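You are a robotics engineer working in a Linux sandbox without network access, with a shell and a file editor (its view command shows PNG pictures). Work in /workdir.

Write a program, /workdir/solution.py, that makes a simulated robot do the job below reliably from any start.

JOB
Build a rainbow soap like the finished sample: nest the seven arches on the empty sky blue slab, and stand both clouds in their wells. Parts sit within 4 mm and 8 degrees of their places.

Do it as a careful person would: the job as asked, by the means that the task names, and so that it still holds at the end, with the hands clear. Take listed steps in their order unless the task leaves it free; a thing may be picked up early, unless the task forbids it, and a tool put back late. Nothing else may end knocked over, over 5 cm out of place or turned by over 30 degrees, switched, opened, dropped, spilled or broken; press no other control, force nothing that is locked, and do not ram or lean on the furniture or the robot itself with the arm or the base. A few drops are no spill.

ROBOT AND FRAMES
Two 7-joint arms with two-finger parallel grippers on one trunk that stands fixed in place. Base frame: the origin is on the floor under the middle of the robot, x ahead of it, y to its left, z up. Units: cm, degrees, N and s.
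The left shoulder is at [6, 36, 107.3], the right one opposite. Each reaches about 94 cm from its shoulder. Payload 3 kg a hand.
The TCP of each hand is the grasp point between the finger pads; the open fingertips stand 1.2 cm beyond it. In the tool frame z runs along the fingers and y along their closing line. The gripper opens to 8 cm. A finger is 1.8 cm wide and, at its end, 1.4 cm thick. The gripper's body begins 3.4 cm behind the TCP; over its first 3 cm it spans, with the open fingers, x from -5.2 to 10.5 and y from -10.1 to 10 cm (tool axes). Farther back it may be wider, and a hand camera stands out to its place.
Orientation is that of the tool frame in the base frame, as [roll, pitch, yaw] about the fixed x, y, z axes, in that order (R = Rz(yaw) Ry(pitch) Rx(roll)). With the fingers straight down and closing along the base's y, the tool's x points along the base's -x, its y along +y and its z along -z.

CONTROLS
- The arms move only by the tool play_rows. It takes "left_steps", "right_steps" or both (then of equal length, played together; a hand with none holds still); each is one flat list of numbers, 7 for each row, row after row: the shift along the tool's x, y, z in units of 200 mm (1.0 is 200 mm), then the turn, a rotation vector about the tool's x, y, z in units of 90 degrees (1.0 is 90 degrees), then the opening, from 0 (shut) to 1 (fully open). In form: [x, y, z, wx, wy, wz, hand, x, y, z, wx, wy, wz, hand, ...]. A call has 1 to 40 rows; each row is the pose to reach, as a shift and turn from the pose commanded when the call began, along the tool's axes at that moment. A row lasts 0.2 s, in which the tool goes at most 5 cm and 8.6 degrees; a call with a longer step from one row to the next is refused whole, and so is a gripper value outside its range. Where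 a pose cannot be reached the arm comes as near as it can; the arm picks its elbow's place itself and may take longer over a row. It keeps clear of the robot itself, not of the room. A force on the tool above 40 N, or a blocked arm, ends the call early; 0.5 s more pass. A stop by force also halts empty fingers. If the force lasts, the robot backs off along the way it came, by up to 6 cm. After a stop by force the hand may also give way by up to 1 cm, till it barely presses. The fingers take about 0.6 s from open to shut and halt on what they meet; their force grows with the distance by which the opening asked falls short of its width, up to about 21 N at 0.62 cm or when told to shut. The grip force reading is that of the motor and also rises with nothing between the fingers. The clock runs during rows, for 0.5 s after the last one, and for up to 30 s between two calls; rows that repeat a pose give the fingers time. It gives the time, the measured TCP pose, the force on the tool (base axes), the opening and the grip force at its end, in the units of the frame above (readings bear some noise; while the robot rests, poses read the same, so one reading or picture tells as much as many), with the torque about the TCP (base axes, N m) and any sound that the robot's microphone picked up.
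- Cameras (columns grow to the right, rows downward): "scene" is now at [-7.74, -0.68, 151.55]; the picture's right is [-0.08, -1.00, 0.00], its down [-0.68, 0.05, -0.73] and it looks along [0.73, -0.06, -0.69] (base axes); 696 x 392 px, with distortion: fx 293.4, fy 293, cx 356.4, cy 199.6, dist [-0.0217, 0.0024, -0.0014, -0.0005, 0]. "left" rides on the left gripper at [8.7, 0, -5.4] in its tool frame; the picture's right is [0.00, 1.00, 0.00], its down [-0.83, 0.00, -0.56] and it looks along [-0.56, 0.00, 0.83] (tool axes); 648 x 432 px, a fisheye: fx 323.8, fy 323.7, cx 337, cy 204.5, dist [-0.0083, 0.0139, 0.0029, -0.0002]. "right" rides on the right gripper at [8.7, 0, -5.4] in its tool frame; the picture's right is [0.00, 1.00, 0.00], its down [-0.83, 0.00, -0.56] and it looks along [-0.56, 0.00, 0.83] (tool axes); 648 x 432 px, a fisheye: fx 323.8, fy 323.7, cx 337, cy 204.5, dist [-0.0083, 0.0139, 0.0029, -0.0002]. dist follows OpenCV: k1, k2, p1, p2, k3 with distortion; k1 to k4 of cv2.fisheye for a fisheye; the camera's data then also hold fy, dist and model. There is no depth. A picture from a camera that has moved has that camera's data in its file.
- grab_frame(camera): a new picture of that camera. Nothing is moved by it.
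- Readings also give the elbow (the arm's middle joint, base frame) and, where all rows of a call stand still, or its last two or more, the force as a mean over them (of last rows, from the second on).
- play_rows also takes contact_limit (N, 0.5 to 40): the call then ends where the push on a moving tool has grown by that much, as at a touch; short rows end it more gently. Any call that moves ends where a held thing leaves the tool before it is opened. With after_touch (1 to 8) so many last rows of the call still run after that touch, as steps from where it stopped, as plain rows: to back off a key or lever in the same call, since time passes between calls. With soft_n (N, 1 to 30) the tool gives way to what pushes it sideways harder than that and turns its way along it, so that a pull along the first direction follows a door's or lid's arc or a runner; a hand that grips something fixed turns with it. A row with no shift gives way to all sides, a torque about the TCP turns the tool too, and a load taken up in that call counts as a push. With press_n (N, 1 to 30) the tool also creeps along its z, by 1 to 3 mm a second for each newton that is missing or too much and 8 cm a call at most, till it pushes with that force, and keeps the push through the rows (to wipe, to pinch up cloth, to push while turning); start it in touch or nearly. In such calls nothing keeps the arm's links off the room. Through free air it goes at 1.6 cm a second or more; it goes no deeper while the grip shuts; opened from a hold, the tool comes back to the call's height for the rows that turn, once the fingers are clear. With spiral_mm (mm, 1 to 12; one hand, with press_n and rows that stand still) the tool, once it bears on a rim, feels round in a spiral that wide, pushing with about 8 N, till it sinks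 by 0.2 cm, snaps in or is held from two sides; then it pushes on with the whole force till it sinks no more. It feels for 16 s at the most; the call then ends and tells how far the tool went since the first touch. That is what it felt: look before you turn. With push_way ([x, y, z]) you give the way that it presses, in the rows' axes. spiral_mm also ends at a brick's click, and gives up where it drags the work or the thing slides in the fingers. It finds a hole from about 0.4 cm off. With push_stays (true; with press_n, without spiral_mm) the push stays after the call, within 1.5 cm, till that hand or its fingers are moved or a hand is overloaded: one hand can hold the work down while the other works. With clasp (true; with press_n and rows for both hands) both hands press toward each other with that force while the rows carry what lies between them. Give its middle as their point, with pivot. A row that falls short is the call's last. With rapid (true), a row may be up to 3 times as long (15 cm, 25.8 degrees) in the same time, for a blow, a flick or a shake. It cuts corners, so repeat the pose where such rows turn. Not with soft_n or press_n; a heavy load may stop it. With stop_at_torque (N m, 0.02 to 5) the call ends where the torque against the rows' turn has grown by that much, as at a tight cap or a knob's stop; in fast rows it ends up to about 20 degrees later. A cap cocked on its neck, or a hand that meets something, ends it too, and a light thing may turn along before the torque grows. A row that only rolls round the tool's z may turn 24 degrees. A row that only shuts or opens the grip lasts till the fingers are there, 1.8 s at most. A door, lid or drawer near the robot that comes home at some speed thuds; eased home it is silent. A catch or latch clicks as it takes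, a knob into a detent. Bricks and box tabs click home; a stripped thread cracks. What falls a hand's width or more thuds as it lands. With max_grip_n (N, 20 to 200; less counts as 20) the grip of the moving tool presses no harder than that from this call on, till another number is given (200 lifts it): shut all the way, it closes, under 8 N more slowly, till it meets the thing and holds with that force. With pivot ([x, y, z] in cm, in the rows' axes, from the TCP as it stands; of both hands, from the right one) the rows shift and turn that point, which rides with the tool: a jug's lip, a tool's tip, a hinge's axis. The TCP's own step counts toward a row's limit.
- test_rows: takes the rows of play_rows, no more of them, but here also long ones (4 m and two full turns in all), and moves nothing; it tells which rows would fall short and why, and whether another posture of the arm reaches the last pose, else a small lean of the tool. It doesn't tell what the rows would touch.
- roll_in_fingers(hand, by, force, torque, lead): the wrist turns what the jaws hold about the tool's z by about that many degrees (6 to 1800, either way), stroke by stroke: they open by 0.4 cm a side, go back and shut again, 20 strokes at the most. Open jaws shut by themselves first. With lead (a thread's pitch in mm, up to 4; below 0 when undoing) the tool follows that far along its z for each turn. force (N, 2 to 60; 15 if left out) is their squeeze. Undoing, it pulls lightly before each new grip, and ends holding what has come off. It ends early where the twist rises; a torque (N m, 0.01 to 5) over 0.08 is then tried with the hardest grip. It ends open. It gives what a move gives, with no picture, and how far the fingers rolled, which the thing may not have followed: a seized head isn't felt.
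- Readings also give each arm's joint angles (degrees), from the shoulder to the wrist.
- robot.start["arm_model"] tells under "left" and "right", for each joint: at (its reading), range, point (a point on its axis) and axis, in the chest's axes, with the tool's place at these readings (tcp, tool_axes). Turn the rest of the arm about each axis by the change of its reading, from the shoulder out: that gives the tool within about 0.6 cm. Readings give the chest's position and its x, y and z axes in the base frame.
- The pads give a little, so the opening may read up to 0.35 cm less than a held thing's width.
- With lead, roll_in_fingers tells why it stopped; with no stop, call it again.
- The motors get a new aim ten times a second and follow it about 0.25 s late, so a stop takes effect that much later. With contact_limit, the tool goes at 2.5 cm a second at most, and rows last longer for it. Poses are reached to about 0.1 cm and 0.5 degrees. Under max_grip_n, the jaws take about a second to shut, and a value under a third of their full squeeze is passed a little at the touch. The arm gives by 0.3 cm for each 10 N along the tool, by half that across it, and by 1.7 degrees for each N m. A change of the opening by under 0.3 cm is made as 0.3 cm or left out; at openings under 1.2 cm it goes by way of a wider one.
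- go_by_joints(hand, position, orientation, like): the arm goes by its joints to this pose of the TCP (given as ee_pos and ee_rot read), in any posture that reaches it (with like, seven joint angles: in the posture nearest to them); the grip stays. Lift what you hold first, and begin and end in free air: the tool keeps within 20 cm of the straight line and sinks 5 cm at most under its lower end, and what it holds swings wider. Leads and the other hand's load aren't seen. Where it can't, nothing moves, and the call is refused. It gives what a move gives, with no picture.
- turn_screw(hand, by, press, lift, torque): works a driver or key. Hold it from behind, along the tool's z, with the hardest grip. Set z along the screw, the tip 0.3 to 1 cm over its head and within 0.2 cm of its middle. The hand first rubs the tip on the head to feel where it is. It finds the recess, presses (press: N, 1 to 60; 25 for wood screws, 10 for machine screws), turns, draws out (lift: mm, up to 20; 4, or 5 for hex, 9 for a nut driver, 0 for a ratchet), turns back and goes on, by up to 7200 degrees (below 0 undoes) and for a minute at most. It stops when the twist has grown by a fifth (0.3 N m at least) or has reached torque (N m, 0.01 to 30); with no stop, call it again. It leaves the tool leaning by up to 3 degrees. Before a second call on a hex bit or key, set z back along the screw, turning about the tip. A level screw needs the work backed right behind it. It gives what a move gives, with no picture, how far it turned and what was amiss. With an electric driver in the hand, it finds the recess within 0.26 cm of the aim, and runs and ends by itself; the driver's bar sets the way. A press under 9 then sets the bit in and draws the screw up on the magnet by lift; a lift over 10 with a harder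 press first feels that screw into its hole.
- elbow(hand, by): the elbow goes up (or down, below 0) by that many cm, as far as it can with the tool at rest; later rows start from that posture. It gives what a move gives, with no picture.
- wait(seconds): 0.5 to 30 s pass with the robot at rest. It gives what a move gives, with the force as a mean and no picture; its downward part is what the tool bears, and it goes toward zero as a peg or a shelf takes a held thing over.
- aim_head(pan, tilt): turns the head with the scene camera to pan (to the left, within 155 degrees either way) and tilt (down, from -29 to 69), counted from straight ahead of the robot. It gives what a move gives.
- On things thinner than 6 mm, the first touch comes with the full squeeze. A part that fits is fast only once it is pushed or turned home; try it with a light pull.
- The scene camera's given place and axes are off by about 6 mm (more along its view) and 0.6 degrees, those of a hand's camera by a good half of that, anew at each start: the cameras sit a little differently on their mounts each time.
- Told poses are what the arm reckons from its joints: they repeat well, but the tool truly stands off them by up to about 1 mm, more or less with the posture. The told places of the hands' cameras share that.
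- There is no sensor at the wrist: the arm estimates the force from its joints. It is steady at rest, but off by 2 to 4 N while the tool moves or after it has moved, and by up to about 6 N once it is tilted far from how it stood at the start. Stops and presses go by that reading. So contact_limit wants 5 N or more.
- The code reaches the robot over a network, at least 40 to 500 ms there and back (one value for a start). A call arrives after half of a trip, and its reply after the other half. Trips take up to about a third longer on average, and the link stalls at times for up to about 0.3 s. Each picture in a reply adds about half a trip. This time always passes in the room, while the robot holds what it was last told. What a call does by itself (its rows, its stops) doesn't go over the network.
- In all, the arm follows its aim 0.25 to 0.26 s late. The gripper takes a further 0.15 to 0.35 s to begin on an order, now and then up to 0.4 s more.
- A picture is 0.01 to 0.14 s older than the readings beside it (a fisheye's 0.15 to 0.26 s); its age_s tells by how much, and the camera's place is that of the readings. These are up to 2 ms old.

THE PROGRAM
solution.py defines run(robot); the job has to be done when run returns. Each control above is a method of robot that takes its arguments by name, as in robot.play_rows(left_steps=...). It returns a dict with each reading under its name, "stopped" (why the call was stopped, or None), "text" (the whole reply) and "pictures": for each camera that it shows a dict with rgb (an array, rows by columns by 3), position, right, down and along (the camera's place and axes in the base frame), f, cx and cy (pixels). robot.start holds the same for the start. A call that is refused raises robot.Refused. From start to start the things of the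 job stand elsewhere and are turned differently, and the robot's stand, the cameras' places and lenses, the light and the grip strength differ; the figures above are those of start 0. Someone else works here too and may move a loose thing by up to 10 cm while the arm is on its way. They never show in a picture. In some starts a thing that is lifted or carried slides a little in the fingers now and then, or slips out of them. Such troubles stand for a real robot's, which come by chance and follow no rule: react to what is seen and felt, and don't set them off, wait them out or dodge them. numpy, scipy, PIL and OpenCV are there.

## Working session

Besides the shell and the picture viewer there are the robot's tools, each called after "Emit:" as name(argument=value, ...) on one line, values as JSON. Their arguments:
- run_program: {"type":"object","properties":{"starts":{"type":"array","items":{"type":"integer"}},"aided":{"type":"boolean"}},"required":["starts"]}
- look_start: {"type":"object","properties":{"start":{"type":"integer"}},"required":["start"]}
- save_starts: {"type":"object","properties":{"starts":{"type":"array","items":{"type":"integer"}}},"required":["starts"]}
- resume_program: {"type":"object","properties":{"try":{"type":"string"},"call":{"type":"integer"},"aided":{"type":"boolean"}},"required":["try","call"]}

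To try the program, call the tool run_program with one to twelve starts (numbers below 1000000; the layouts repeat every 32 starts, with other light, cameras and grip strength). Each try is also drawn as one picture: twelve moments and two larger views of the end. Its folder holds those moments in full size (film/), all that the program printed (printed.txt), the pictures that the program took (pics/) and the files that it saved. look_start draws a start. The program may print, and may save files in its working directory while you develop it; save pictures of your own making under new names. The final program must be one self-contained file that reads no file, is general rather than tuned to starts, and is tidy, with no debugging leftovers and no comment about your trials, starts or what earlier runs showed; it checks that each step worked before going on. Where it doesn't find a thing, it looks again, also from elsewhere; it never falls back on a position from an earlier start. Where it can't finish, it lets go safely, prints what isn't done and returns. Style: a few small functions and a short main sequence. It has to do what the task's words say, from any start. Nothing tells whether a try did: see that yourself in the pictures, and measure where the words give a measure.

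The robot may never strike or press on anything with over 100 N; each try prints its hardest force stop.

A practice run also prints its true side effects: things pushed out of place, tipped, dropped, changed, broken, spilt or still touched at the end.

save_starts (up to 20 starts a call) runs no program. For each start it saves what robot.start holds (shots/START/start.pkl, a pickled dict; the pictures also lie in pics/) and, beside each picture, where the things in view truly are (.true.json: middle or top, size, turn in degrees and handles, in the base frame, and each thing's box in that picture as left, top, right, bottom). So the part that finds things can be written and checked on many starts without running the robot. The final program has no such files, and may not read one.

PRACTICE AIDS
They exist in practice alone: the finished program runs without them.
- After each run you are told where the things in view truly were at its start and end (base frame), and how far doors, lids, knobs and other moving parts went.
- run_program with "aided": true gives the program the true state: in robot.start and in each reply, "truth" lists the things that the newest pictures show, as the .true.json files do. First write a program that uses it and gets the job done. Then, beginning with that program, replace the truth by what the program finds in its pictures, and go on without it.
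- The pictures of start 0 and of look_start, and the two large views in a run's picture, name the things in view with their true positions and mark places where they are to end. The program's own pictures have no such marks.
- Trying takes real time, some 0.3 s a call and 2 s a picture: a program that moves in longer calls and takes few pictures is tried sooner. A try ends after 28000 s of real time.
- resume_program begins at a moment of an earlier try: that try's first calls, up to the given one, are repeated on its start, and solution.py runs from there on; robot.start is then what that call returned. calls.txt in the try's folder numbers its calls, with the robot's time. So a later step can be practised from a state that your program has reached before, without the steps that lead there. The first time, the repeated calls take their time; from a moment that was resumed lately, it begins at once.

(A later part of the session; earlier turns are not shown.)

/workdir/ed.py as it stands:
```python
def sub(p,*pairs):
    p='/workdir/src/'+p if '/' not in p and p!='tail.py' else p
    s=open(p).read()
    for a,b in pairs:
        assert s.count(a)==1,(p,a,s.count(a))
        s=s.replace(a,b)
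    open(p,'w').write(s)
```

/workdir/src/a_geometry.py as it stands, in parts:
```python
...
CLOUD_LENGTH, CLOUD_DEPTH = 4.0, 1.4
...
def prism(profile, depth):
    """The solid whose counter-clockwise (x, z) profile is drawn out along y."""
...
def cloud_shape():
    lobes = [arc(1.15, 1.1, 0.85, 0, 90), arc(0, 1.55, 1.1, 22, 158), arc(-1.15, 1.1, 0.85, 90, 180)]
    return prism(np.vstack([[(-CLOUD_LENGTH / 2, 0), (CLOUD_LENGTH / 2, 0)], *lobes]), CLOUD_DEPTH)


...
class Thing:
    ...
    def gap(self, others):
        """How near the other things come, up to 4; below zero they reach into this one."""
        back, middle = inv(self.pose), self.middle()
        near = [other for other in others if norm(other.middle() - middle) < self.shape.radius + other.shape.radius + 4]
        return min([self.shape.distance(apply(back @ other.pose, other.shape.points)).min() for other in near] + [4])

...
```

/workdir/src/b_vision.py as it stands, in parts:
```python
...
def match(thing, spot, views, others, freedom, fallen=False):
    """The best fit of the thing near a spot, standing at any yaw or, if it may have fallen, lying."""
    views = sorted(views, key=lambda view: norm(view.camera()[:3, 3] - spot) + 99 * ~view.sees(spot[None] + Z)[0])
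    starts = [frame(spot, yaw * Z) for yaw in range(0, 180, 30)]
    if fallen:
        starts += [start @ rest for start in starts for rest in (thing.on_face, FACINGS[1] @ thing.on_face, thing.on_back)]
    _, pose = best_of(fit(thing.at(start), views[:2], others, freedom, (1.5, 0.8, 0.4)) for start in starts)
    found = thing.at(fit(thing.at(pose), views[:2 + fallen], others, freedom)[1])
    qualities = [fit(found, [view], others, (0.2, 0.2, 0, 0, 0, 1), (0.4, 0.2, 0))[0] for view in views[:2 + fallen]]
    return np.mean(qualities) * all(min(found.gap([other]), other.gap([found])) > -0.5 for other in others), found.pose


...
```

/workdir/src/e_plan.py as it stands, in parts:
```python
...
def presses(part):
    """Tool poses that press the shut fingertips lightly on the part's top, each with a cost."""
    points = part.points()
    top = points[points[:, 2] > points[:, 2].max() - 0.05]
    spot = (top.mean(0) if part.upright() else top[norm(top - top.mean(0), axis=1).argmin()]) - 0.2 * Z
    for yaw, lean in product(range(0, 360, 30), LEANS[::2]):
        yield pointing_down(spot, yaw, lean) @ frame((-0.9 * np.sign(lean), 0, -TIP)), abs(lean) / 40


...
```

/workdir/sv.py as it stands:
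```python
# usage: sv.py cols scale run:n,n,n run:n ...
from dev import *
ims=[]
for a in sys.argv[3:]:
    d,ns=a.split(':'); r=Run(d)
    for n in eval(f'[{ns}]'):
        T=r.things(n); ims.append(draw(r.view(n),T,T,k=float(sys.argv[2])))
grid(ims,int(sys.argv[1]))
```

```bash
cd /workdir; for s in 14 15; do grep -v "settle\|share" runs/033_start$s/log.txt | cut -c1-150 | grep -A4 "slide" | grep -v "routes\|^--"; grep "seek" runs/033_start$s/log.txt | cut -c1-150; done
```

```text
   62 slide purple arch q0.00 [77.56 -23.97 75.96] 0.3 err [-0.04 -0.17 -0.04] 0.3 tilt 0 [-2.83 2.83 0.00]
   74 locate purple arch q0.96 [77.54 -23.82 75.96] 0.0 err [-0.06 -0.02 -0.04] 0.0 tilt 0 v8
   84 locate purple arch q0.00 [74.71 -21.00 75.96] 0.0 err [-2.19 2.10 -0.04] 0.0 tilt 0 v9
   84 ## Trouble: the purple arch is not where it was.
  116 seek purple arch q0.90 [76.90 -23.11 75.96] -179.8 err [-0.00 -0.01 -0.04] 0.2 tilt 0 (np.float64(0.99),) v17
  150 slide blue arch q0.00 [64.43 1.83 75.96] 22.3 err [-0.17 -0.07 -0.01] 1.3 tilt 0 [1.04 3.86 0.00]
  170 locate blue arch q0.96 [64.58 1.92 75.96] 21.1 err [-0.02 0.02 -0.01] 0.1 tilt 0 v24
  174 force [-1.10 0.40 6.30]
  180 locate blue arch q0.00 [65.62 5.78 75.96] 21.1 err [0.92 3.18 -0.01] -0.9 tilt 0 v25
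  180 ## Trouble: the blue arch is not where it was.
  301 slide green arch q0.00 [58.01 -0.24 75.96] 93.8 err [-0.09 -0.14 -0.05] 0.8 tilt 0 [3.46 2.00 0.00]
  315 locate green arch q0.87 [58.10 -0.11 75.96] 93.5 err [-0.00 -0.01 -0.05] 0.5 tilt 0 v48
  318 force [0.40 2.00 6.70]
  322 force [-0.10 -0.50 6.80]
  324 locate green arch q0.80 [60.80 1.49 75.96] 90.7 err [-0.00 -0.01 -0.05] -0.3 tilt 0 v49
  412 slide red arch q0.00 [56.90 12.59 75.96] 84.3 err [-0.20 -0.01 -0.06] 1.3 tilt 0 [2.00 3.46 0.00]
  424 locate red arch q0.82 [57.10 12.61 75.96] 82.5 err [-0.00 0.01 -0.06] -0.5 tilt 0 v65
  426 force [0.90 0.90 8.70]
  430 force [-0.10 -3.40 7.00]
  432 locate red arch q0.80 [58.78 15.59 75.96] 82.9 err [-0.02 -0.01 -0.06] -0.1 tilt 0 v66
  469 slide cloud q0.00 [65.13 -6.02 75.96] 54.8 err [-0.07 -0.12 -0.02] 0.8 tilt 0 [-2.83 2.83 0.00]
  477 locate cloud q0.89 [65.22 -5.87 75.96] 54.2 err [0.02 0.03 -0.02] 0.2 tilt 0 v72
  487 locate cloud q0.00 [62.39 -3.04 75.96] 54.2 err [-2.81 2.66 -0.12] 0.2 tilt 0 v73
  487 ## Trouble: the cloud is not where it was.
  536 seek cloud q0.90 [65.21 -5.71 75.96] 53.9 err [0.01 -0.01 -0.12] -0.1 tilt 0 (np.float64(0.88),) v81
  589 slide cloud q0.00 [63.00 -13.44 75.96] 111.7 err [-0.00 -0.04 -0.02] -0.3 tilt 0 [0.00 4.00 0.00]
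  603 locate cloud q0.99 [63.03 -13.39 75.96] 112.1 err [0.03 0.01 -0.02] 0.1 tilt 0 v91
  610 force [-1.50 -3.20 5.10]
  613 locate cloud q0.98 [62.96 -10.22 75.96] 112.6 err [-0.04 -0.02 -0.12] 0.6 tilt 0 v92
  116 seek purple arch q0.90 [76.90 -23.11 75.96] -179.8 err [-0.00 -0.01 -0.04] 0.2 tilt 0 (np.float64(0.99),) v17
  222 seek blue arch q0.80 [64.73 2.59 75.96] 22.2 err [0.03 -0.01 -0.01] 0.2 tilt 0 (np.float64(0.72),) v33
  536 seek cloud q0.90 [65.21 -5.71 75.96] 53.9 err [0.01 -0.01 -0.12] -0.1 tilt 0 (np.float64(0.88),) v81
   60 slide purple arch q0.00 [71.21 -10.19 76.02] 140.9 err [0.11 -0.29 0.02] -2.1 tilt 0 [-3.86 -1.04 0.00]
   76 locate purple arch q0.72 [71.11 -9.98 76.02] 142.1 err [0.01 -0.08 0.02] -0.9 tilt 0 v8
   86 locate purple arch q0.96 [68.67 -10.64 76.02] 143.0 err [0.07 -0.04 0.02] -1.0 tilt 0 v9
   95 locate purple arch q1.00 [68.59 -10.64 76.02] 143.0 err [-0.01 -0.04 0.02] -1.0 tilt 0 v10
  120 slide blue arch q0.00 [55.87 14.20 76.02] 174.0 err [-0.03 -0.10 0.05] -0.0 tilt 0 [0.00 4.00 0.00]
  135 locate blue arch q0.40 [55.84 13.98 76.02] 173.6 err [-0.06 -0.32 0.05] -0.4 tilt 0 v15
  135 ## Trouble: the blue arch is not where it was.
  177 seek blue arch q0.88 [55.91 14.28 76.02] -6.4 err [0.01 -0.02 0.05] -0.4 tilt 0 (np.float64(0.78),) v23
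  193 verify purple arch q0.80 [71.29 0.51 77.28] -93.0 err [-0.00 0.01 -0.12] 0.0 tilt 0 [0.06 0.10 -0.14 -1.10 -0.01 0.05] v25
  258 slide green arch q0.00 [53.19 7.04 76.02] 72.3 err [-0.11 0.04 0.01] -0.7 tilt 0 [2.00 3.46 0.00]
  275 locate green arch q0.82 [53.23 7.09 76.02] 72.5 err [-0.07 0.09 0.01] -0.5 tilt 0 v38
  284 locate green arch q0.84 [55.06 10.13 76.02] 71.6 err [-0.04 0.03 0.01] 0.6 tilt 0 v39
  289 locate green arch q0.92 [55.06 10.13 76.02] -108.9 err [-0.04 0.03 0.01] 0.1 tilt 0 v40
  374 slide red arch q0.00 [62.79 30.27 76.02] -2.9 err [-0.01 -0.03 0.00] 0.1 tilt 0 [0.00 4.00 0.00]
  387 locate red arch q0.60 [62.90 30.24 76.02] -2.3 err [0.10 -0.06 0.00] 0.7 tilt 0 v55
  389 force [-3.40 1.50 5.00]
  396 locate red arch q0.05 [63.25 33.92 76.02] -9.4 err [0.25 3.62 0.00] -6.4 tilt 0 v56
  396 ## Trouble: the red arch is not where it was.
  513 slide cloud q0.00 [59.21 5.03 76.02] 96.3 err [-0.09 -0.07 0.05] -0.7 tilt 0 [-2.83 2.83 0.00]
  520 locate cloud q0.81 [59.22 5.05 76.02] 96.5 err [-0.08 -0.05 0.05] -0.5 tilt 0 v77
  530 locate cloud q0.01 [56.76 6.91 76.02] 119.3 err [-1.74 0.81 -0.05] 22.3 tilt 0 v78
  530 ## Trouble: the cloud is not where it was.
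  580 seek cloud q0.96 [58.45 6.10 76.02] 96.5 err [-0.05 -0.00 -0.05] -0.5 tilt 0 (np.float64(0.9),) v86
  634 slide cloud q0.00 [62.45 -0.89 76.02] 73.4 err [0.25 -0.19 0.05] -0.6 tilt 0 [-4.00 0.00 0.00]
  641 locate cloud q0.88 [62.26 -0.66 76.02] 73.9 err [0.06 0.04 0.05] -0.1 tilt 0 v96
  651 locate cloud q0.03 [58.34 0.08 76.02] 58.0 err [-1.46 -3.72 -0.05] -22.0 tilt 0 v97
  651 ## Trouble: the cloud is not where it was.
  703 seek cloud q0.80 [66.78 4.41 77.71] 84.3 err [-0.12 -0.19 0.34] -3.7 tilt 0 (np.float64(0.92),) v105
  177 seek blue arch q0.88 [55.91 14.28 76.02] -6.4 err [0.01 -0.02 0.05] -0.4 tilt 0 (np.float64(0.78),) v23
  434 seek red arch q0.76 [63.04 30.31 75.95] 176.8 err [0.01 0.02 -0.07] -0.2 tilt 0 (np.float64(0.83),) v64
  457 seek red arch q0.19 [99.31 34.14 79.24] 48.5 err [38.30 2.05 0.45] 51.5 tilt 0 (np.float64(0.23),) v67
  580 seek cloud q0.96 [58.45 6.10 76.02] 96.5 err [-0.05 -0.00 -0.05] -0.5 tilt 0 (np.float64(0.9),) v86
  703 seek cloud q0.80 [66.78 4.41 77.71] 84.3 err [-0.12 -0.19 0.34] -3.7 tilt 0 (np.float64(0.92),) v105
  723 seek cloud q0.96 [59.81 3.79 76.02] 79.2 err [0.01 -0.01 -0.05] -0.8 tilt 0 (np.float64(0.87),) v108
```

```bash
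cd /workdir; cat > t.py <<'EOF'
from ed import sub
sub('a_geometry.py',
('''    return prism(np.vstack([[(-CLOUD_LENGTH / 2, 0), (CLOUD_LENGTH / 2, 0)], *lobes]), CLOUD_DEPTH)
''','''    shape = prism(np.vstack([[(-CLOUD_LENGTH / 2, 0), (CLOUD_LENGTH / 2, 0)], *lobes]), CLOUD_DEPTH)
    shape.points = np.vstack([shape.points, shape.middle])      # so that two clouds in one place overlap
    return shape
'''))
sub('b_vision.py',('other.gap([found])) > -0.5','other.gap([found])) > -0.4'))
sub('e_plan.py',('.argmin()]) - 0.2 * Z','.argmin()]) - 0.3 * Z'))
EOF
python3 t.py; ./mk.sh
```

```text
(no output)
```

Emit:
run_program(starts=[6,20,32,33,35,36,39,45], aided=true)

```text
start 6: the program ran to its end; ended at 722 s after 297 calls; force stops 0; side effects: none; picture: runs/034_start6/film.png
truly, at the start (base frame, cm): sky blue soap slab middle [78.5, -4.0, 77.1], turned 91.0 degrees; purple soap arch middle [68.5, -0.5, 76.7], turned -161.0 degrees; blue soap arch middle [72.5, 6.8, 77.0], turned -78.0 degrees; teal soap arch middle [74.5, -17.8, 77.4], turned 165.0 degrees; green soap arch middle [63.8, 6.7, 77.7], turned 10.0 degrees; yellow soap arch middle [64.3, -16.8, 78.0], turned -119.0 degrees; orange soap arch middle [63.0, -5.3, 78.4], turned -93.0 degrees; red soap arch middle [66.1, 22.8, 78.7], turned -84.0 degrees; soap cloud middle [69.9, -6.4, 77.3], turned -80.0 degrees; soap cloud middle [80.7, -19.3, 77.3], turned 64.0 degrees; sample sign middle [72.1, 17.5, 77.1], turned -93.0 degrees; finished rainbow soap middle [79.5, 17.9, 79.4], turned -88.0 degrees
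truly, at the end (base frame, cm): sky blue soap slab middle [65.8, -9.1, 77.1], turned 90.0 degrees; purple soap arch middle [64.6, -9.1, 78.1], turned -90.0 degrees; blue soap arch middle [64.6, -9.1, 78.4], turned -90.0 degrees; teal soap arch middle [64.6, -9.1, 78.8], turned 89.0 degrees; green soap arch middle [64.6, -9.0, 79.1], turned 89.0 degrees; yellow soap arch middle [64.6, -9.0, 79.4], turned -90.0 degrees; orange soap arch middle [64.6, -9.1, 79.8], turned -90.0 degrees; red soap arch middle [64.6, -9.0, 80.1], turned -90.0 degrees; soap cloud middle [67.9, -12.7, 78.7], turned 90.0 degrees; soap cloud middle [67.9, -5.4, 78.7], turned -90.0 degrees
582 Trouble: the cloud is not where it was.
722 cpu 87 elbow 108.11 [4, -31, -10, 146, -5, 65, -2, 4, -31, -9, 145, -5, 65, -2]

start 20: the program ran to its end; ended at 1265 s after 540 calls; force stops 0; side effects: none; picture: runs/034_start20/film.png
truly, at the start (base frame, cm): sky blue soap slab middle [79.7, -0.5, 77.1], turned -83.0 degrees; purple soap arch middle [83.5, -18.5, 76.7], turned 175.0 degrees; blue soap arch middle [74.1, 36.3, 77.0], turned -78.0 degrees; teal soap arch middle [76.9, -14.5, 77.4], turned -47.0 degrees; green soap arch middle [63.6, 7.3, 77.7], turned -99.0 degrees; yellow soap arch middle [65.0, -18.8, 78.0], turned -99.0 degrees; orange soap arch middle [67.5, -4.0, 78.4], turned -83.0 degrees; red soap arch middle [64.3, 20.6, 78.7], turned 88.0 degrees; soap cloud middle [72.7, 9.2, 77.3], turned 180.0 degrees; soap cloud middle [69.7, 13.4, 77.3], turned 140.0 degrees; sample sign middle [71.2, 24.3, 77.1], turned -64.0 degrees; finished rainbow soap middle [80.6, 22.8, 79.4], turned -90.0 degrees; soap base cube middle [88.9, -11.0, 77.8], turned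 5.0 degrees
truly, at the end (base frame, cm): sky blue soap slab middle [74.9, 0.1, 77.1], turned -85.0 degrees; blue soap arch middle [76.1, 0.2, 78.4], turned -86.0 degrees; teal soap arch middle [76.1, 0.2, 78.8], turned -86.0 degrees; green soap arch middle [76.1, 0.2, 79.1], turned -85.0 degrees; yellow soap arch middle [76.1, 0.1, 79.4], turned -85.0 degrees; orange soap arch middle [68.6, -5.0, 79.3], turned -139.0 degrees; red soap arch middle [64.3, 20.6, 78.7], turned 88.0 degrees; soap cloud middle [69.0, 6.1, 77.4], turned -90.0 degrees; soap cloud middle [69.7, 13.4, 77.3], turned 140.0 degrees
146    TEXT right hand out of reach, approached as far as the arm can: row 13 (row 13: the arm is stretched; short by 0.4 cm and 5.0 degrees)
169    TEXT right hand out of reach, approached as far as the arm can: row 6 (row 6: the arm is stretched; short by 0.4 cm and 3.0 degrees)
230 Trouble: the purple arch does not sit in its seat.
259    STOP stopped in row 10 (left hand): the force on the tool changed by as much as  [1.00 -1.50 4.40]
259 Trouble: the left hand was stopped on its way.
322    TEXT left hand out of reach, approached as far as the arm can: row 2 (row 2: the arm is stretched; short by 0.3 cm and 3.0 degrees)
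322 Trouble: the left hand was stopped on its way.
354 Trouble: the purple arch is not where it was.
411 Trouble: the purple arch needs another grip.
443 Trouble: the purple arch is not where it was.
505    TEXT left hand out of reach, approached as far as the arm can: row 3 (row 3: the arm is stretched; short by 0.5 cm and 2.0 degrees)
505 Trouble: the left hand was stopped on its way.
538 Trouble: the purple arch is not where it was.
605 Trouble: the fingers missed the purple arch.
627 Trouble: the purple arch is not where it was.
690 Trouble: the purple arch is not where it was.
796    STOP stopped in row 1 (left hand): the held thing left the tool; the commanded p [0.90 1.00 2.90]
797 Trouble: the fingers missed the purple arch.
856 Trouble: the slab is not where it was.
898    STOP stopped in row 8 (left hand): the held thing left the tool; the commanded p [1.50 -1.60 0.00]
898 Trouble: the purple arch slipped out of the fingers.
1134    STOP stopped in row 10 (right hand): the held thing left the tool; the commanded [-2.90 1.20 -1.00]
1134 Trouble: the orange arch slipped out of the fingers.
1152 Trouble: the orange arch was not found.
1177 Trouble: the orange arch was not found.
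1202 Trouble: the orange arch was not found.
1226 Trouble: the orange arch was not found.
1251 Trouble: the orange arch was not found.
1265 Not done: the orange arch is not in its place.
1265 Not done: the red arch is not in its place.
1265 Not done: the cloud is not in its place.
1265 Not done: the cloud is not in its place.
1265 cpu 210 elbow 102.12 [5, -31, -10, 146, -6, 65, -1, 5, -31, -10, 145, -6, 65, -1]

start 32: the program ran to its end; ended at 537 s after 251 calls; force stops 0; side effects: none; picture: runs/034_start32/film.png
truly, at the start (base frame, cm): sky blue soap slab middle [79.5, -0.8, 77.1], turned -93.0 degrees; purple soap arch middle [75.7, -13.8, 76.7], turned 26.0 degrees; blue soap arch middle [70.8, 7.3, 77.0], turned 107.0 degrees; teal soap arch middle [69.4, -22.1, 77.4], turned -88.0 degrees; green soap arch middle [64.7, 6.3, 77.7], turned -86.0 degrees; yellow soap arch middle [62.9, -23.7, 78.0], turned 67.0 degrees; orange soap arch middle [63.7, -7.5, 78.4], turned -92.0 degrees; red soap arch middle [66.2, 20.5, 78.7], turned -111.0 degrees; soap cloud middle [72.0, -5.2, 77.3], turned 177.0 degrees; soap cloud middle [80.4, -17.8, 77.3], turned 88.0 degrees; sample sign middle [72.9, 17.7, 77.1], turned -92.0 degrees; finished rainbow soap middle [80.2, 15.4, 79.4], turned -86.0 degrees
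truly, at the end (base frame, cm): sky blue soap slab middle [75.4, -1.6, 77.1], turned -93.0 degrees; purple soap arch middle [76.6, -1.6, 78.1], turned 87.0 degrees; blue soap arch middle [76.6, -1.6, 78.4], turned 87.0 degrees; teal soap arch middle [76.6, -1.7, 78.8], turned -93.0 degrees; green soap arch middle [76.6, -1.6, 79.1], turned -93.0 degrees; yellow soap arch middle [76.6, -1.7, 79.4], turned 87.0 degrees; orange soap arch middle [76.7, -1.6, 79.8], turned -93.0 degrees; red soap arch middle [76.6, -1.6, 80.1], turned -93.0 degrees; soap cloud middle [73.5, 2.2, 78.7], turned -93.0 degrees; soap cloud middle [73.1, -5.2, 78.7], turned 88.0 degrees
127    STOP stopped in row 5 (right hand): the held thing left the tool; the commanded  [0.20 0.70 -0.90]
127 Trouble: the cloud slipped out of the fingers.
537 cpu 81 elbow 108.59 [8, -31, -12, 146, -7, 65, 0, -5, -31, -1, 145, -1, 65, -6]

start 33: the program ran to its end; ended at 775 s after 357 calls; force stops 0; side effects: none; picture: runs/034_start33/film.png
truly, at the start (base frame, cm): sky blue soap slab middle [79.2, -2.7, 77.1], turned -90.0 degrees; purple soap arch middle [71.2, -5.6, 76.7], turned -164.0 degrees; blue soap arch middle [72.9, 9.4, 77.0], turned 96.0 degrees; teal soap arch middle [76.1, -13.9, 77.4], turned -85.0 degrees; green soap arch middle [63.1, 8.6, 77.7], turned -96.0 degrees; yellow soap arch middle [63.7, -18.3, 78.0], turned -134.0 degrees; orange soap arch middle [64.0, -5.0, 78.4], turned 114.0 degrees; red soap arch middle [67.7, 21.3, 78.7], turned -89.0 degrees; soap cloud middle [63.5, 22.2, 77.3], turned -93.0 degrees; soap cloud middle [72.1, 3.7, 77.3], turned 135.0 degrees; sample sign middle [73.2, 19.6, 77.1], turned -88.0 degrees; finished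 rainbow soap middle [80.2, 20.2, 79.4], turned -90.0 degrees
truly, at the end (base frame, cm): sky blue soap slab middle [75.8, -2.3, 77.1], turned -88.0 degrees; purple soap arch middle [77.0, -2.3, 78.1], turned -88.0 degrees; blue soap arch middle [77.0, -2.3, 78.4], turned 92.0 degrees; teal soap arch middle [77.0, -2.3, 78.8], turned -88.0 degrees; green soap arch middle [77.0, -2.3, 79.1], turned -88.0 degrees; yellow soap arch middle [77.0, -2.3, 79.4], turned -88.0 degrees; orange soap arch middle [77.0, -2.3, 79.8], turned 92.0 degrees; red soap arch middle [77.0, -2.3, 80.1], turned -88.0 degrees; soap cloud middle [73.6, 1.3, 78.7], turned -88.0 degrees; soap cloud middle [73.8, -6.0, 78.7], turned -88.0 degrees
390    STOP stopped in row 4 (left hand): the held thing left the tool; the commanded p [2.00 -1.80 0.80]
390 Trouble: the red arch slipped out of the fingers.
500 Trouble: the red arch does not sit in its seat.
555 Trouble: the orange arch does not sit in its seat.
775 cpu 75 elbow 109.4 [19, -33, -23, 145, -13, 66, 6, -9, -30, 3, 145, 2, 66, -7]

start 35: the program ran to its end; ended at 406 s after 190 calls; force stops 0; side effects: none; picture: runs/034_start35/film.png
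truly, at the start (base frame, cm): sky blue soap slab middle [78.5, -14.5, 77.1], turned -90.0 degrees; purple soap arch middle [81.7, -25.2, 76.7], turned -170.0 degrees; blue soap arch middle [66.5, 3.4, 77.0], turned -20.0 degrees; teal soap arch middle [80.5, -33.0, 77.4], turned 109.0 degrees; green soap arch middle [62.4, -9.5, 77.7], turned -78.0 degrees; yellow soap arch middle [70.8, -33.8, 78.0], turned -121.0 degrees; orange soap arch middle [65.6, -21.0, 78.4], turned -114.0 degrees; red soap arch middle [63.8, 14.7, 78.7], turned 92.0 degrees; soap cloud middle [72.0, -0.8, 77.3], turned 72.0 degrees; soap cloud middle [69.9, -7.0, 77.3], turned -19.0 degrees; sample sign middle [72.2, 7.6, 77.1], turned -90.0 degrees; finished rainbow soap middle [79.8, 6.1, 79.4], turned -84.0 degrees; pouring jug middle [97.5, 22.0, 83.2], turned -155.0 degrees; spoon middle [95.5, 8.0, 76.9], turned 12.0 degrees
truly, at the end (base frame, cm): sky blue soap slab middle [76.8, -14.7, 77.1], turned -89.0 degrees; purple soap arch middle [78.0, -14.7, 78.1], turned 91.0 degrees; blue soap arch middle [78.0, -14.7, 78.4], turned 91.0 degrees; teal soap arch middle [78.0, -14.7, 78.8], turned 91.0 degrees; green soap arch middle [78.0, -14.7, 79.1], turned -89.0 degrees; yellow soap arch middle [78.0, -14.7, 79.4], turned -89.0 degrees; orange soap arch middle [78.0, -14.8, 79.8], turned -89.0 degrees; red soap arch middle [78.0, -14.7, 80.1], turned 91.0 degrees; soap cloud middle [74.6, -11.1, 78.7], turned 91.0 degrees; soap cloud middle [74.8, -18.4, 78.7], turned -89.0 degrees
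406 cpu 52 elbow 114.21 [15, -32, -19, 145, -11, 66, 3, -5, -31, 0, 146, -1, 65, -6]

start 36: the program ran to its end; ended at 404 s after 187 calls; force stops 0; side effects: none; picture: runs/034_start36/film.png
truly, at the start (base frame, cm): sky blue soap slab middle [74.6, 4.7, 77.1], turned -88.0 degrees; purple soap arch middle [72.6, -16.5, 76.7], turned -20.0 degrees; blue soap arch middle [66.2, 1.2, 77.0], turned 66.0 degrees; teal soap arch middle [66.5, -18.4, 77.4], turned -91.0 degrees; green soap arch middle [67.2, 11.6, 77.7], turned -84.0 degrees; yellow soap arch middle [58.8, -19.0, 78.0], turned 99.0 degrees; orange soap arch middle [58.8, -3.1, 78.4], turned -107.0 degrees; red soap arch middle [59.4, 23.6, 78.7], turned -80.0 degrees; soap cloud middle [73.4, -7.9, 77.3], turned 123.0 degrees; soap cloud middle [62.2, -11.4, 77.3], turned -21.0 degrees; sample sign middle [66.1, 21.0, 77.1], turned -111.0 degrees; finished rainbow soap middle [75.2, 21.6, 79.4], turned -90.0 degrees; soap base cube middle [83.9, -11.0, 77.8], turned 5.0 degrees; soap base cube middle [85.0, -6.1, 77.8], turned -28.0 degrees; soap base cube middle [87.9, -10.3, 77.8], turned 33.0 degrees
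truly, at the end (base frame, cm): sky blue soap slab middle [73.2, 4.8, 77.1], turned -88.0 degrees; purple soap arch middle [74.4, 4.8, 78.1], turned 93.0 degrees; blue soap arch middle [74.4, 4.9, 78.4], turned 92.0 degrees; teal soap arch middle [74.4, 4.9, 78.8], turned -88.0 degrees; green soap arch middle [74.4, 4.9, 79.1], turned -88.0 degrees; yellow soap arch middle [74.4, 4.8, 79.4], turned 92.0 degrees; orange soap arch middle [74.4, 4.8, 79.8], turned -88.0 degrees; red soap arch middle [74.4, 4.8, 80.1], turned -88.0 degrees; soap cloud middle [71.2, 1.0, 78.7], turned 92.0 degrees; soap cloud middle [70.9, 8.3, 78.7], turned 92.0 degrees; sample sign middle [66.1, 21.0, 77.1], turned -111.0 degrees
404 cpu 48 elbow 109.49 [19, -33, -22, 145, -13, 67, 5, 22, -34, -25, 145, -14, 67, 6]

start 39: the program ran to its end; ended at 437 s after 214 calls; force stops 0; side effects: none; picture: runs/034_start39/film.png
truly, at the start (base frame, cm): sky blue soap slab middle [83.5, -14.5, 77.1], turned -96.0 degrees; purple soap arch middle [75.6, -19.7, 76.7], turned 59.0 degrees; blue soap arch middle [75.9, -2.4, 77.0], turned -88.0 degrees; teal soap arch middle [79.3, -29.6, 77.4], turned 83.0 degrees; green soap arch middle [69.2, -5.6, 77.7], turned -102.0 degrees; yellow soap arch middle [70.4, -33.0, 78.0], turned -134.0 degrees; orange soap arch middle [67.3, -16.4, 78.4], turned -87.0 degrees; red soap arch middle [74.6, 21.1, 78.7], turned 145.0 degrees; soap cloud middle [70.4, 12.3, 77.3], turned 174.0 degrees; soap cloud middle [84.9, -33.4, 77.3], turned -129.0 degrees; sample sign middle [73.4, 6.2, 77.1], turned -91.0 degrees; finished rainbow soap middle [85.2, 6.2, 79.4], turned -90.0 degrees
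truly, at the end (base frame, cm): sky blue soap slab middle [80.9, -15.1, 77.1], turned -96.0 degrees; blue soap arch middle [82.1, -15.2, 78.4], turned -96.0 degrees; teal soap arch middle [82.2, -15.3, 78.8], turned 84.0 degrees; green soap arch middle [82.2, -15.2, 79.1], turned -96.0 degrees; yellow soap arch middle [82.1, -15.2, 79.4], turned -96.0 degrees; orange soap arch middle [82.2, -15.3, 79.8], turned -96.0 degrees; red soap arch middle [82.1, -15.3, 80.1], turned 84.0 degrees; soap cloud middle [79.2, -11.2, 78.7], turned 84.0 degrees; soap cloud middle [78.4, -18.5, 78.7], turned -96.0 degrees
437 cpu 49 elbow 106.3 [7, -31, -12, 145, -7, 66, 0, 6, -31, -10, 145, -6, 65, -1]

start 45: the program ran to its end; ended at 513 s after 234 calls; force stops 0; side effects: none; picture: runs/034_start45/film.png
truly, at the start (base frame, cm): sky blue soap slab middle [85.2, -8.7, 77.1], turned -87.0 degrees; purple soap arch middle [84.5, -28.0, 76.7], turned 35.0 degrees; blue soap arch middle [76.2, 1.1, 77.0], turned -90.0 degrees; teal soap arch middle [76.6, -25.8, 77.4], turned -133.0 degrees; green soap arch middle [68.7, 4.0, 77.7], turned -52.0 degrees; yellow soap arch middle [70.0, -27.5, 78.0], turned -86.0 degrees; orange soap arch middle [67.4, -13.1, 78.4], turned -83.0 degrees; red soap arch middle [70.4, 21.0, 78.7], turned -78.0 degrees; soap cloud middle [77.4, -13.9, 77.3], turned -117.0 degrees; soap cloud middle [74.2, -7.5, 77.3], turned 131.0 degrees; sample sign middle [77.2, 10.1, 77.1], turned -101.0 degrees; finished rainbow soap middle [84.8, 7.2, 79.4], turned -90.0 degrees
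truly, at the end (base frame, cm): sky blue soap slab middle [78.4, -10.8, 77.1], turned -86.0 degrees; blue soap arch middle [79.6, -10.7, 78.4], turned 94.0 degrees; teal soap arch middle [79.6, -10.7, 78.8], turned -86.0 degrees; green soap arch middle [79.6, -10.7, 79.1], turned -86.0 degrees; yellow soap arch middle [79.6, -10.7, 79.4], turned -86.0 degrees; orange soap arch middle [79.6, -10.7, 79.8], turned -86.0 degrees; red soap arch middle [79.6, -10.6, 80.1], turned -86.0 degrees; soap cloud middle [76.0, -7.2, 78.7], turned 94.0 degrees; soap cloud middle [76.6, -14.6, 78.7], turned 94.0 degrees
513 cpu 54 elbow 108.2 [3, -31, -8, 146, -5, 65, -2, -4, -30, -2, 146, -1, 65, -5]
```

```bash
cd /workdir; grep -v "settle\|share" runs/034_start20/log.txt | cut -c1-175 | awk '$1>58 && $1<415'
```

```text
   73 inspect slab q0.98 [79.65 -0.42 75.97] -82.5 err [-0.05 0.08 -0.03] 0.5 tilt 0 right v6
   73 pull slab q0.00 [-2.69 1.33 0.00]
   73 shift cloud q0.00 [69.00 6.00 76.01] 90.0 err [-3.70 -3.20 0.03] -90.0 tilt 0 (0.11, 'left', 0)
   89 locate cloud q0.99 [72.71 9.13 76.01] 179.6 err [0.01 -0.07 0.03] -0.4 tilt 0 v8
   92 locate cloud q1.00 [72.69 9.10 76.01] -179.9 err [-0.01 -0.10 0.03] 0.1 tilt 0 v9
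   97 taken cloud q0.00 [72.68 9.10 76.01] -179.9 err [-0.03 -0.10 0.03] 0.1 tilt 0 ('left', 3.9)
  102 load cloud q0.95 [69.02 5.98 83.84] -90.3 err [0.02 -0.12 0.06] -0.3 tilt 0 [0.01 -0.00 -0.05 -0.12 0.05 -0.11] v10
  112 slide slab q0.00 [79.65 -0.42 76.01] -82.5 err [-0.05 0.08 0.01] 0.5 tilt 0 [-2.69 1.33 0.00]
  128 locate slab q0.97 [79.64 -0.44 76.01] -82.4 err [-0.06 0.06 0.01] 0.6 tilt 0 v11
  139 locate slab q0.97 [77.23 0.74 76.01] -82.3 err [0.03 0.04 0.01] -0.3 tilt 0 v12
  139 routes purple arch q0.00 []
  139 shift purple arch q0.00 [77.00 12.00 76.01] 90.0 err [-6.50 30.50 0.01] -85.0 tilt 0 (5.14, 'right', 82)
  146 ##    TEXT right hand out of reach, approached as far as the arm can: row 13 (row 13: the arm is stretched; short by 0.4 cm and 5.0 degrees)
  158 locate purple arch q0.98 [83.47 -18.47 76.01] 175.2 err [-0.03 0.03 0.01] 0.2 tilt 0 v13
  162 locate purple arch q0.99 [83.47 -18.46 76.01] 175.1 err [-0.03 0.04 0.01] 0.1 tilt 0 v14
  167 taken purple arch q0.00 [83.55 -18.47 76.01] 175.4 err [0.05 0.03 0.01] 0.4 tilt 0 ('right', 2.6)
  169 ##    TEXT right hand out of reach, approached as far as the arm can: row 6 (row 6: the arm is stretched; short by 0.4 cm and 3.0 degrees)
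  181 load purple arch q0.97 [77.20 12.13 84.15] 90.2 err [-0.06 0.03 -0.07] 0.2 tilt 12 [-0.03 -0.00 0.06 0.00 0.01 0.50] v15
  192 routes purple arch q1.00 [(1.65, 'left', 8)]
  206 locate purple arch q0.97 [77.11 11.86 76.01] -88.4 err [0.01 -0.14 0.01] -0.4 tilt 0 v16
  210 locate purple arch q0.81 [77.12 11.79 76.01] -88.6 err [0.02 -0.21 0.01] -0.6 tilt 0 v17
  214 taken purple arch q0.00 [77.14 11.79 76.01] -88.6 err [0.04 -0.21 0.01] -0.6 tilt 0 ('left', 3.38)
  217 load purple arch q0.72 [78.38 0.89 83.83] -82.1 err [-0.01 -0.21 0.03] -0.1 tilt 0 [0.02 -0.00 -0.03 -0.29 0.00 0.22] v18
  217 locate slab q0.92 [77.22 0.60 76.01] -82.5 err [0.02 -0.10 0.01] -0.5 tilt 0 v18
  220 load purple arch q0.81 [78.34 0.63 79.56] -82.3 err [-0.05 -0.17 -0.04] -0.3 tilt 0 [-0.01 -0.00 0.02 0.07 -0.00 0.02] v19
  220 locate slab q0.88 [77.21 0.60 76.01] -82.4 err [0.01 -0.10 0.01] -0.4 tilt 0 v19
  227 seated purple arch q0.00 [78.24 0.68 77.44] -82.3 [-0.07 -0.04 -0.05 -0.11 0.00 -0.09]
  230 locate slab q0.79 [77.00 0.55 76.01] -81.5 err [-0.00 -0.15 0.01] 0.5 tilt 0 v20
  230 verify purple arch q0.85 [78.06 0.80 77.30] -81.8 err [-0.05 -0.08 -0.11] 0.2 tilt 0 [-0.09 -0.11 -0.10 -7.45 -0.03 -0.29] v20
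  230 ## Trouble: the purple arch does not sit in its seat.
  239 slide purple arch q0.00 [78.06 0.80 77.30] -81.8 err [-0.05 -0.08 -0.11] 0.2 tilt 0 [3.86 1.04 0.00]
  252 locate purple arch q0.64 [78.40 0.73 77.30] -86.8 err [0.29 -0.16 -0.11] -4.8 tilt 0 v23
  256 force [0.60 -0.90 7.80]
  259 ##    STOP stopped in row 10 (left hand): the force on the tool changed by as much as  [1.00 -1.50 4.40]
  259 ## Trouble: the left hand was stopped on its way.
  266 search purple arch q0.00 [78.76 0.69 76.01] 79.3 err [0.26 -0.21 -1.39] -18.7 tilt 0 []
  272 search purple arch q0.00 [78.77 0.39 76.01] 63.1 err [0.27 -0.51 -1.39] -34.9 tilt 0 []
  280 search purple arch q0.00 [78.77 0.39 76.01] 63.1 err [0.27 -0.51 -1.39] -34.9 tilt 0 []
  299 seek purple arch q0.75 [78.43 0.84 77.57] 96.3 err [0.04 -0.00 0.16] -1.7 tilt 0 (np.float64(0.8),) v31
  299 shift purple arch q0.00 [83.00 10.00 76.01] 45.0 err [4.50 9.10 -1.39] -53.0 tilt 0 (2.83, 'left', 22)
  316 locate purple arch q0.67 [78.35 0.98 77.57] -87.5 err [-0.03 0.13 0.16] -5.5 tilt 0 v33
  320 locate purple arch q0.44 [78.28 0.99 77.57] -94.5 err [-0.10 0.12 0.16] -12.5 tilt 0 v34
  322 ##    TEXT left hand out of reach, approached as far as the arm can: row 2 (row 2: the arm is stretched; short by 0.3 cm and 3.0 degrees)
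  322 ## Trouble: the left hand was stopped on its way.
  331 slide purple arch q0.00 [78.28 0.99 77.57] -94.5 err [-0.10 0.12 0.16] -12.5 tilt 0 [4.00 0.00 0.00]
  344 locate purple arch q0.56 [78.42 0.87 77.57] -87.1 err [0.04 0.02 0.16] -5.1 tilt 0 v37
  354 locate purple arch q0.09 [81.73 1.48 77.57] -84.8 err [3.24 0.63 0.16] -2.8 tilt 0 v38
  354 ## Trouble: the purple arch is not where it was.
  392 seek purple arch q0.72 [78.41 0.85 77.63] 95.7 err [-0.07 0.02 0.22] -2.3 tilt 0 (np.float64(0.76),) v46
  392 shift purple arch q0.00 [83.00 10.00 76.01] 45.0 err [4.40 9.10 -1.39] -53.0 tilt 0 (2.94, 'left', 22)
  411 locate purple arch q0.55 [78.36 0.96 77.63] -88.1 err [-0.12 0.11 0.22] -6.1 tilt 0 v48
  411 ## Trouble: the purple arch needs another grip.
```

```bash
cd /workdir; grep -v "settle\|share" runs/034_start20/log.txt | cut -c1-175 | awk '$1>1110 && $1<1180'; grep -v "settle\|share" runs/034_start33/log.txt | cut -c1-175 | awk '$1>380 && $1<640' | grep -v "locate slab\|routes"; python3 sv.py 2 1 034_start20:20,31,33,34
```

```text
 1115 seated yellow arch q0.00 [76.04 0.14 77.47] 94.6 [0.04 -0.05 -0.06 -0.30 0.10 0.08]
 1118 locate slab q0.96 [74.85 0.11 76.04] -85.2 err [-0.05 0.01 0.04] -0.2 tilt 0 v154
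 1118 verify yellow arch q0.96 [76.04 0.23 77.33] -84.8 err [-0.06 0.13 -0.05] 0.2 tilt 0 [-0.01 0.00 -0.09 -0.08 -0.00 0.37] v154
 1118 routes orange arch q12.00 [(1.26, 'right', 0), (1.28, 'left', 0)]
 1124 locate orange arch q0.95 [65.15 -8.04 75.89] -0.2 err [-0.05 0.06 -0.16] -0.2 tilt 0 v155
 1127 locate orange arch q0.92 [65.14 -8.03 75.89] -0.0 err [-0.06 0.07 -0.16] -0.0 tilt 0 v156
 1131 taken orange arch q0.00 [65.14 -8.00 75.89] -0.0 err [-0.06 0.09 -0.16] -0.0 tilt 0 ('right', 3.35)
 1134 ##    STOP stopped in row 10 (right hand): the held thing left the tool; the commanded [-2.90 1.20 -1.00]
 1134 ## Trouble: the orange arch slipped out of the fingers.
 1152 ## Trouble: the orange arch was not found.
 1177 ## Trouble: the orange arch was not found.
  381 locate red arch q0.94 [67.65 21.37 76.02] -88.8 err [-0.05 0.07 -0.00] 0.2 tilt 0 v49
  384 locate red arch q0.90 [67.68 21.35 76.02] -88.7 err [-0.02 0.05 -0.00] 0.3 tilt 0 v50
  388 taken red arch q0.00 [67.60 21.35 76.02] -88.8 err [-0.10 0.05 -0.00] 0.2 tilt 0 ('left', 3.35)
  390 ##    STOP stopped in row 4 (left hand): the held thing left the tool; the commanded p [2.00 -1.80 0.80]
  390 ## Trouble: the red arch slipped out of the fingers.
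  430 seek red arch q0.65 [68.03 22.14 75.94] 97.3 err [0.01 -0.55 -0.14] 0.3 tilt 0 (np.float64(0.85),) v58
  459 verify orange arch q0.94 [77.78 -3.31 77.37] -88.6 err [-0.03 0.09 -0.08] -0.6 tilt 0 [0.05 0.04 -0.04 0.14 0.00 -0.27] v60
  472 locate red arch q0.84 [68.01 22.14 75.94] -83.0 err [-0.01 -0.55 -0.14] -0.0 tilt 0 v63
  474 locate red arch q0.83 [68.02 22.13 75.94] -83.1 err [0.00 -0.56 -0.14] -0.1 tilt 0 v64
  479 taken red arch q0.00 [67.99 22.12 75.95] -83.3 err [-0.03 -0.56 -0.14] -0.3 tilt 0 ('left', 3.35)
  483 load red arch q0.81 [77.67 -3.30 83.86] -88.1 err [-0.03 -0.71 0.04] -0.1 tilt 13 [-0.06 0.00 -0.01 0.04 -0.00 0.15] v65
  486 load red arch q0.81 [77.76 -3.34 79.64] -88.1 err [-0.04 -0.65 0.02] -0.1 tilt 13 [-0.01 0.00 0.01 0.02 -0.00 0.16] v66
  496 seated red arch q0.00 [77.67 -3.18 77.60] -88.3 [-0.01 -0.01 -0.21 -0.20 -0.02 0.00]
  500 verify red arch q0.93 [77.57 -2.09 77.34] -88.2 err [-0.02 -0.09 -0.08] -0.2 tilt 0 [-1.21 0.06 -0.07 -0.21 -0.00 0.10] v67
  500 ## Trouble: the red arch does not sit in its seat.
  508 shift red arch q0.00 [67.00 -0.00 76.02] 90.0 err [-10.60 2.00 -1.40] -2.0 tilt 0 (0.67, 'right', 8)
  522 locate red arch q0.96 [77.51 -1.86 77.34] 91.8 err [-0.08 0.14 -0.08] -0.2 tilt 0 v70
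  524 locate red arch q0.98 [77.52 -1.96 77.34] 91.8 err [-0.07 0.04 -0.08] -0.2 tilt 0 v71
  528 taken red arch q0.00 [77.50 -1.96 77.34] 91.7 err [-0.08 0.04 -0.08] -0.3 tilt 0 ('right', 3.38)
  531 load red arch q0.88 [67.01 -0.21 83.35] 89.7 err [-0.08 0.11 -0.07] -0.3 tilt 3 [0.13 -0.00 0.37 -0.16 0.00 -0.09] v72
  555 verify orange arch q0.88 [77.38 -1.95 77.36] -88.6 err [-0.09 0.05 -0.09] -0.6 tilt 0 [-0.84 -0.07 -0.05 -0.82 0.01 -0.48] v73
  555 ## Trouble: the orange arch does not sit in its seat.
  565 shift orange arch q0.00 [65.00 -10.00 76.02] 0.0 err [-12.50 -8.00 -1.43] 88.0 tilt 0 (0.52, 'right', 8)
  576 locate orange arch q0.97 [77.36 -1.95 77.36] 92.2 err [-0.10 0.05 -0.09] 0.2 tilt 0 v78
  578 locate orange arch q0.98 [77.38 -1.89 77.36] 91.9 err [-0.09 0.11 -0.09] -0.1 tilt 0 v79
  583 taken orange arch q0.00 [77.37 -1.89 77.36] 91.5 err [-0.10 0.11 -0.09] -0.5 tilt 0 ('right', 3.35)
  587 load orange arch q0.95 [64.91 -10.02 83.54] -0.1 err [0.01 0.09 -0.01] -0.1 tilt 2 [0.12 -0.00 0.22 -0.33 0.00 0.24] v80
  608 verify yellow arch q0.94 [77.47 -1.94 77.34] -88.6 err [-0.03 0.06 -0.04] 0.4 tilt 0 [-0.01 0.05 -0.07 -0.14 0.00 -0.31] v81
  616 locate orange arch q0.92 [64.93 -10.07 76.02] -0.6 err [-0.07 0.03 -0.03] 0.4 tilt 0 v84
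  618 locate orange arch q0.86 [64.95 -10.06 76.02] -0.6 err [-0.05 0.04 -0.03] 0.4 tilt 0 v85
  623 taken orange arch q0.00 [64.95 -10.05 76.02] -0.6 err [-0.05 0.05 -0.03] 0.4 tilt 0 ('right', 3.35)
  627 load orange arch q0.93 [77.44 -2.01 83.69] 91.5 err [-0.07 0.10 -0.06] 0.5 tilt 0 [-0.03 -0.00 0.04 -0.12 -0.00 0.29] v86
  631 load orange arch q0.96 [77.47 -1.96 79.65] 92.0 err [-0.04 0.14 0.00] -0.0 tilt 0 [0.00 -0.00 -0.01 -0.31 0.00 -0.01] v87
  638 seated orange arch q0.00 [77.29 -1.92 77.42] 92.0 [-0.03 0.01 -0.03 -0.03 -0.20 -0.25]
```

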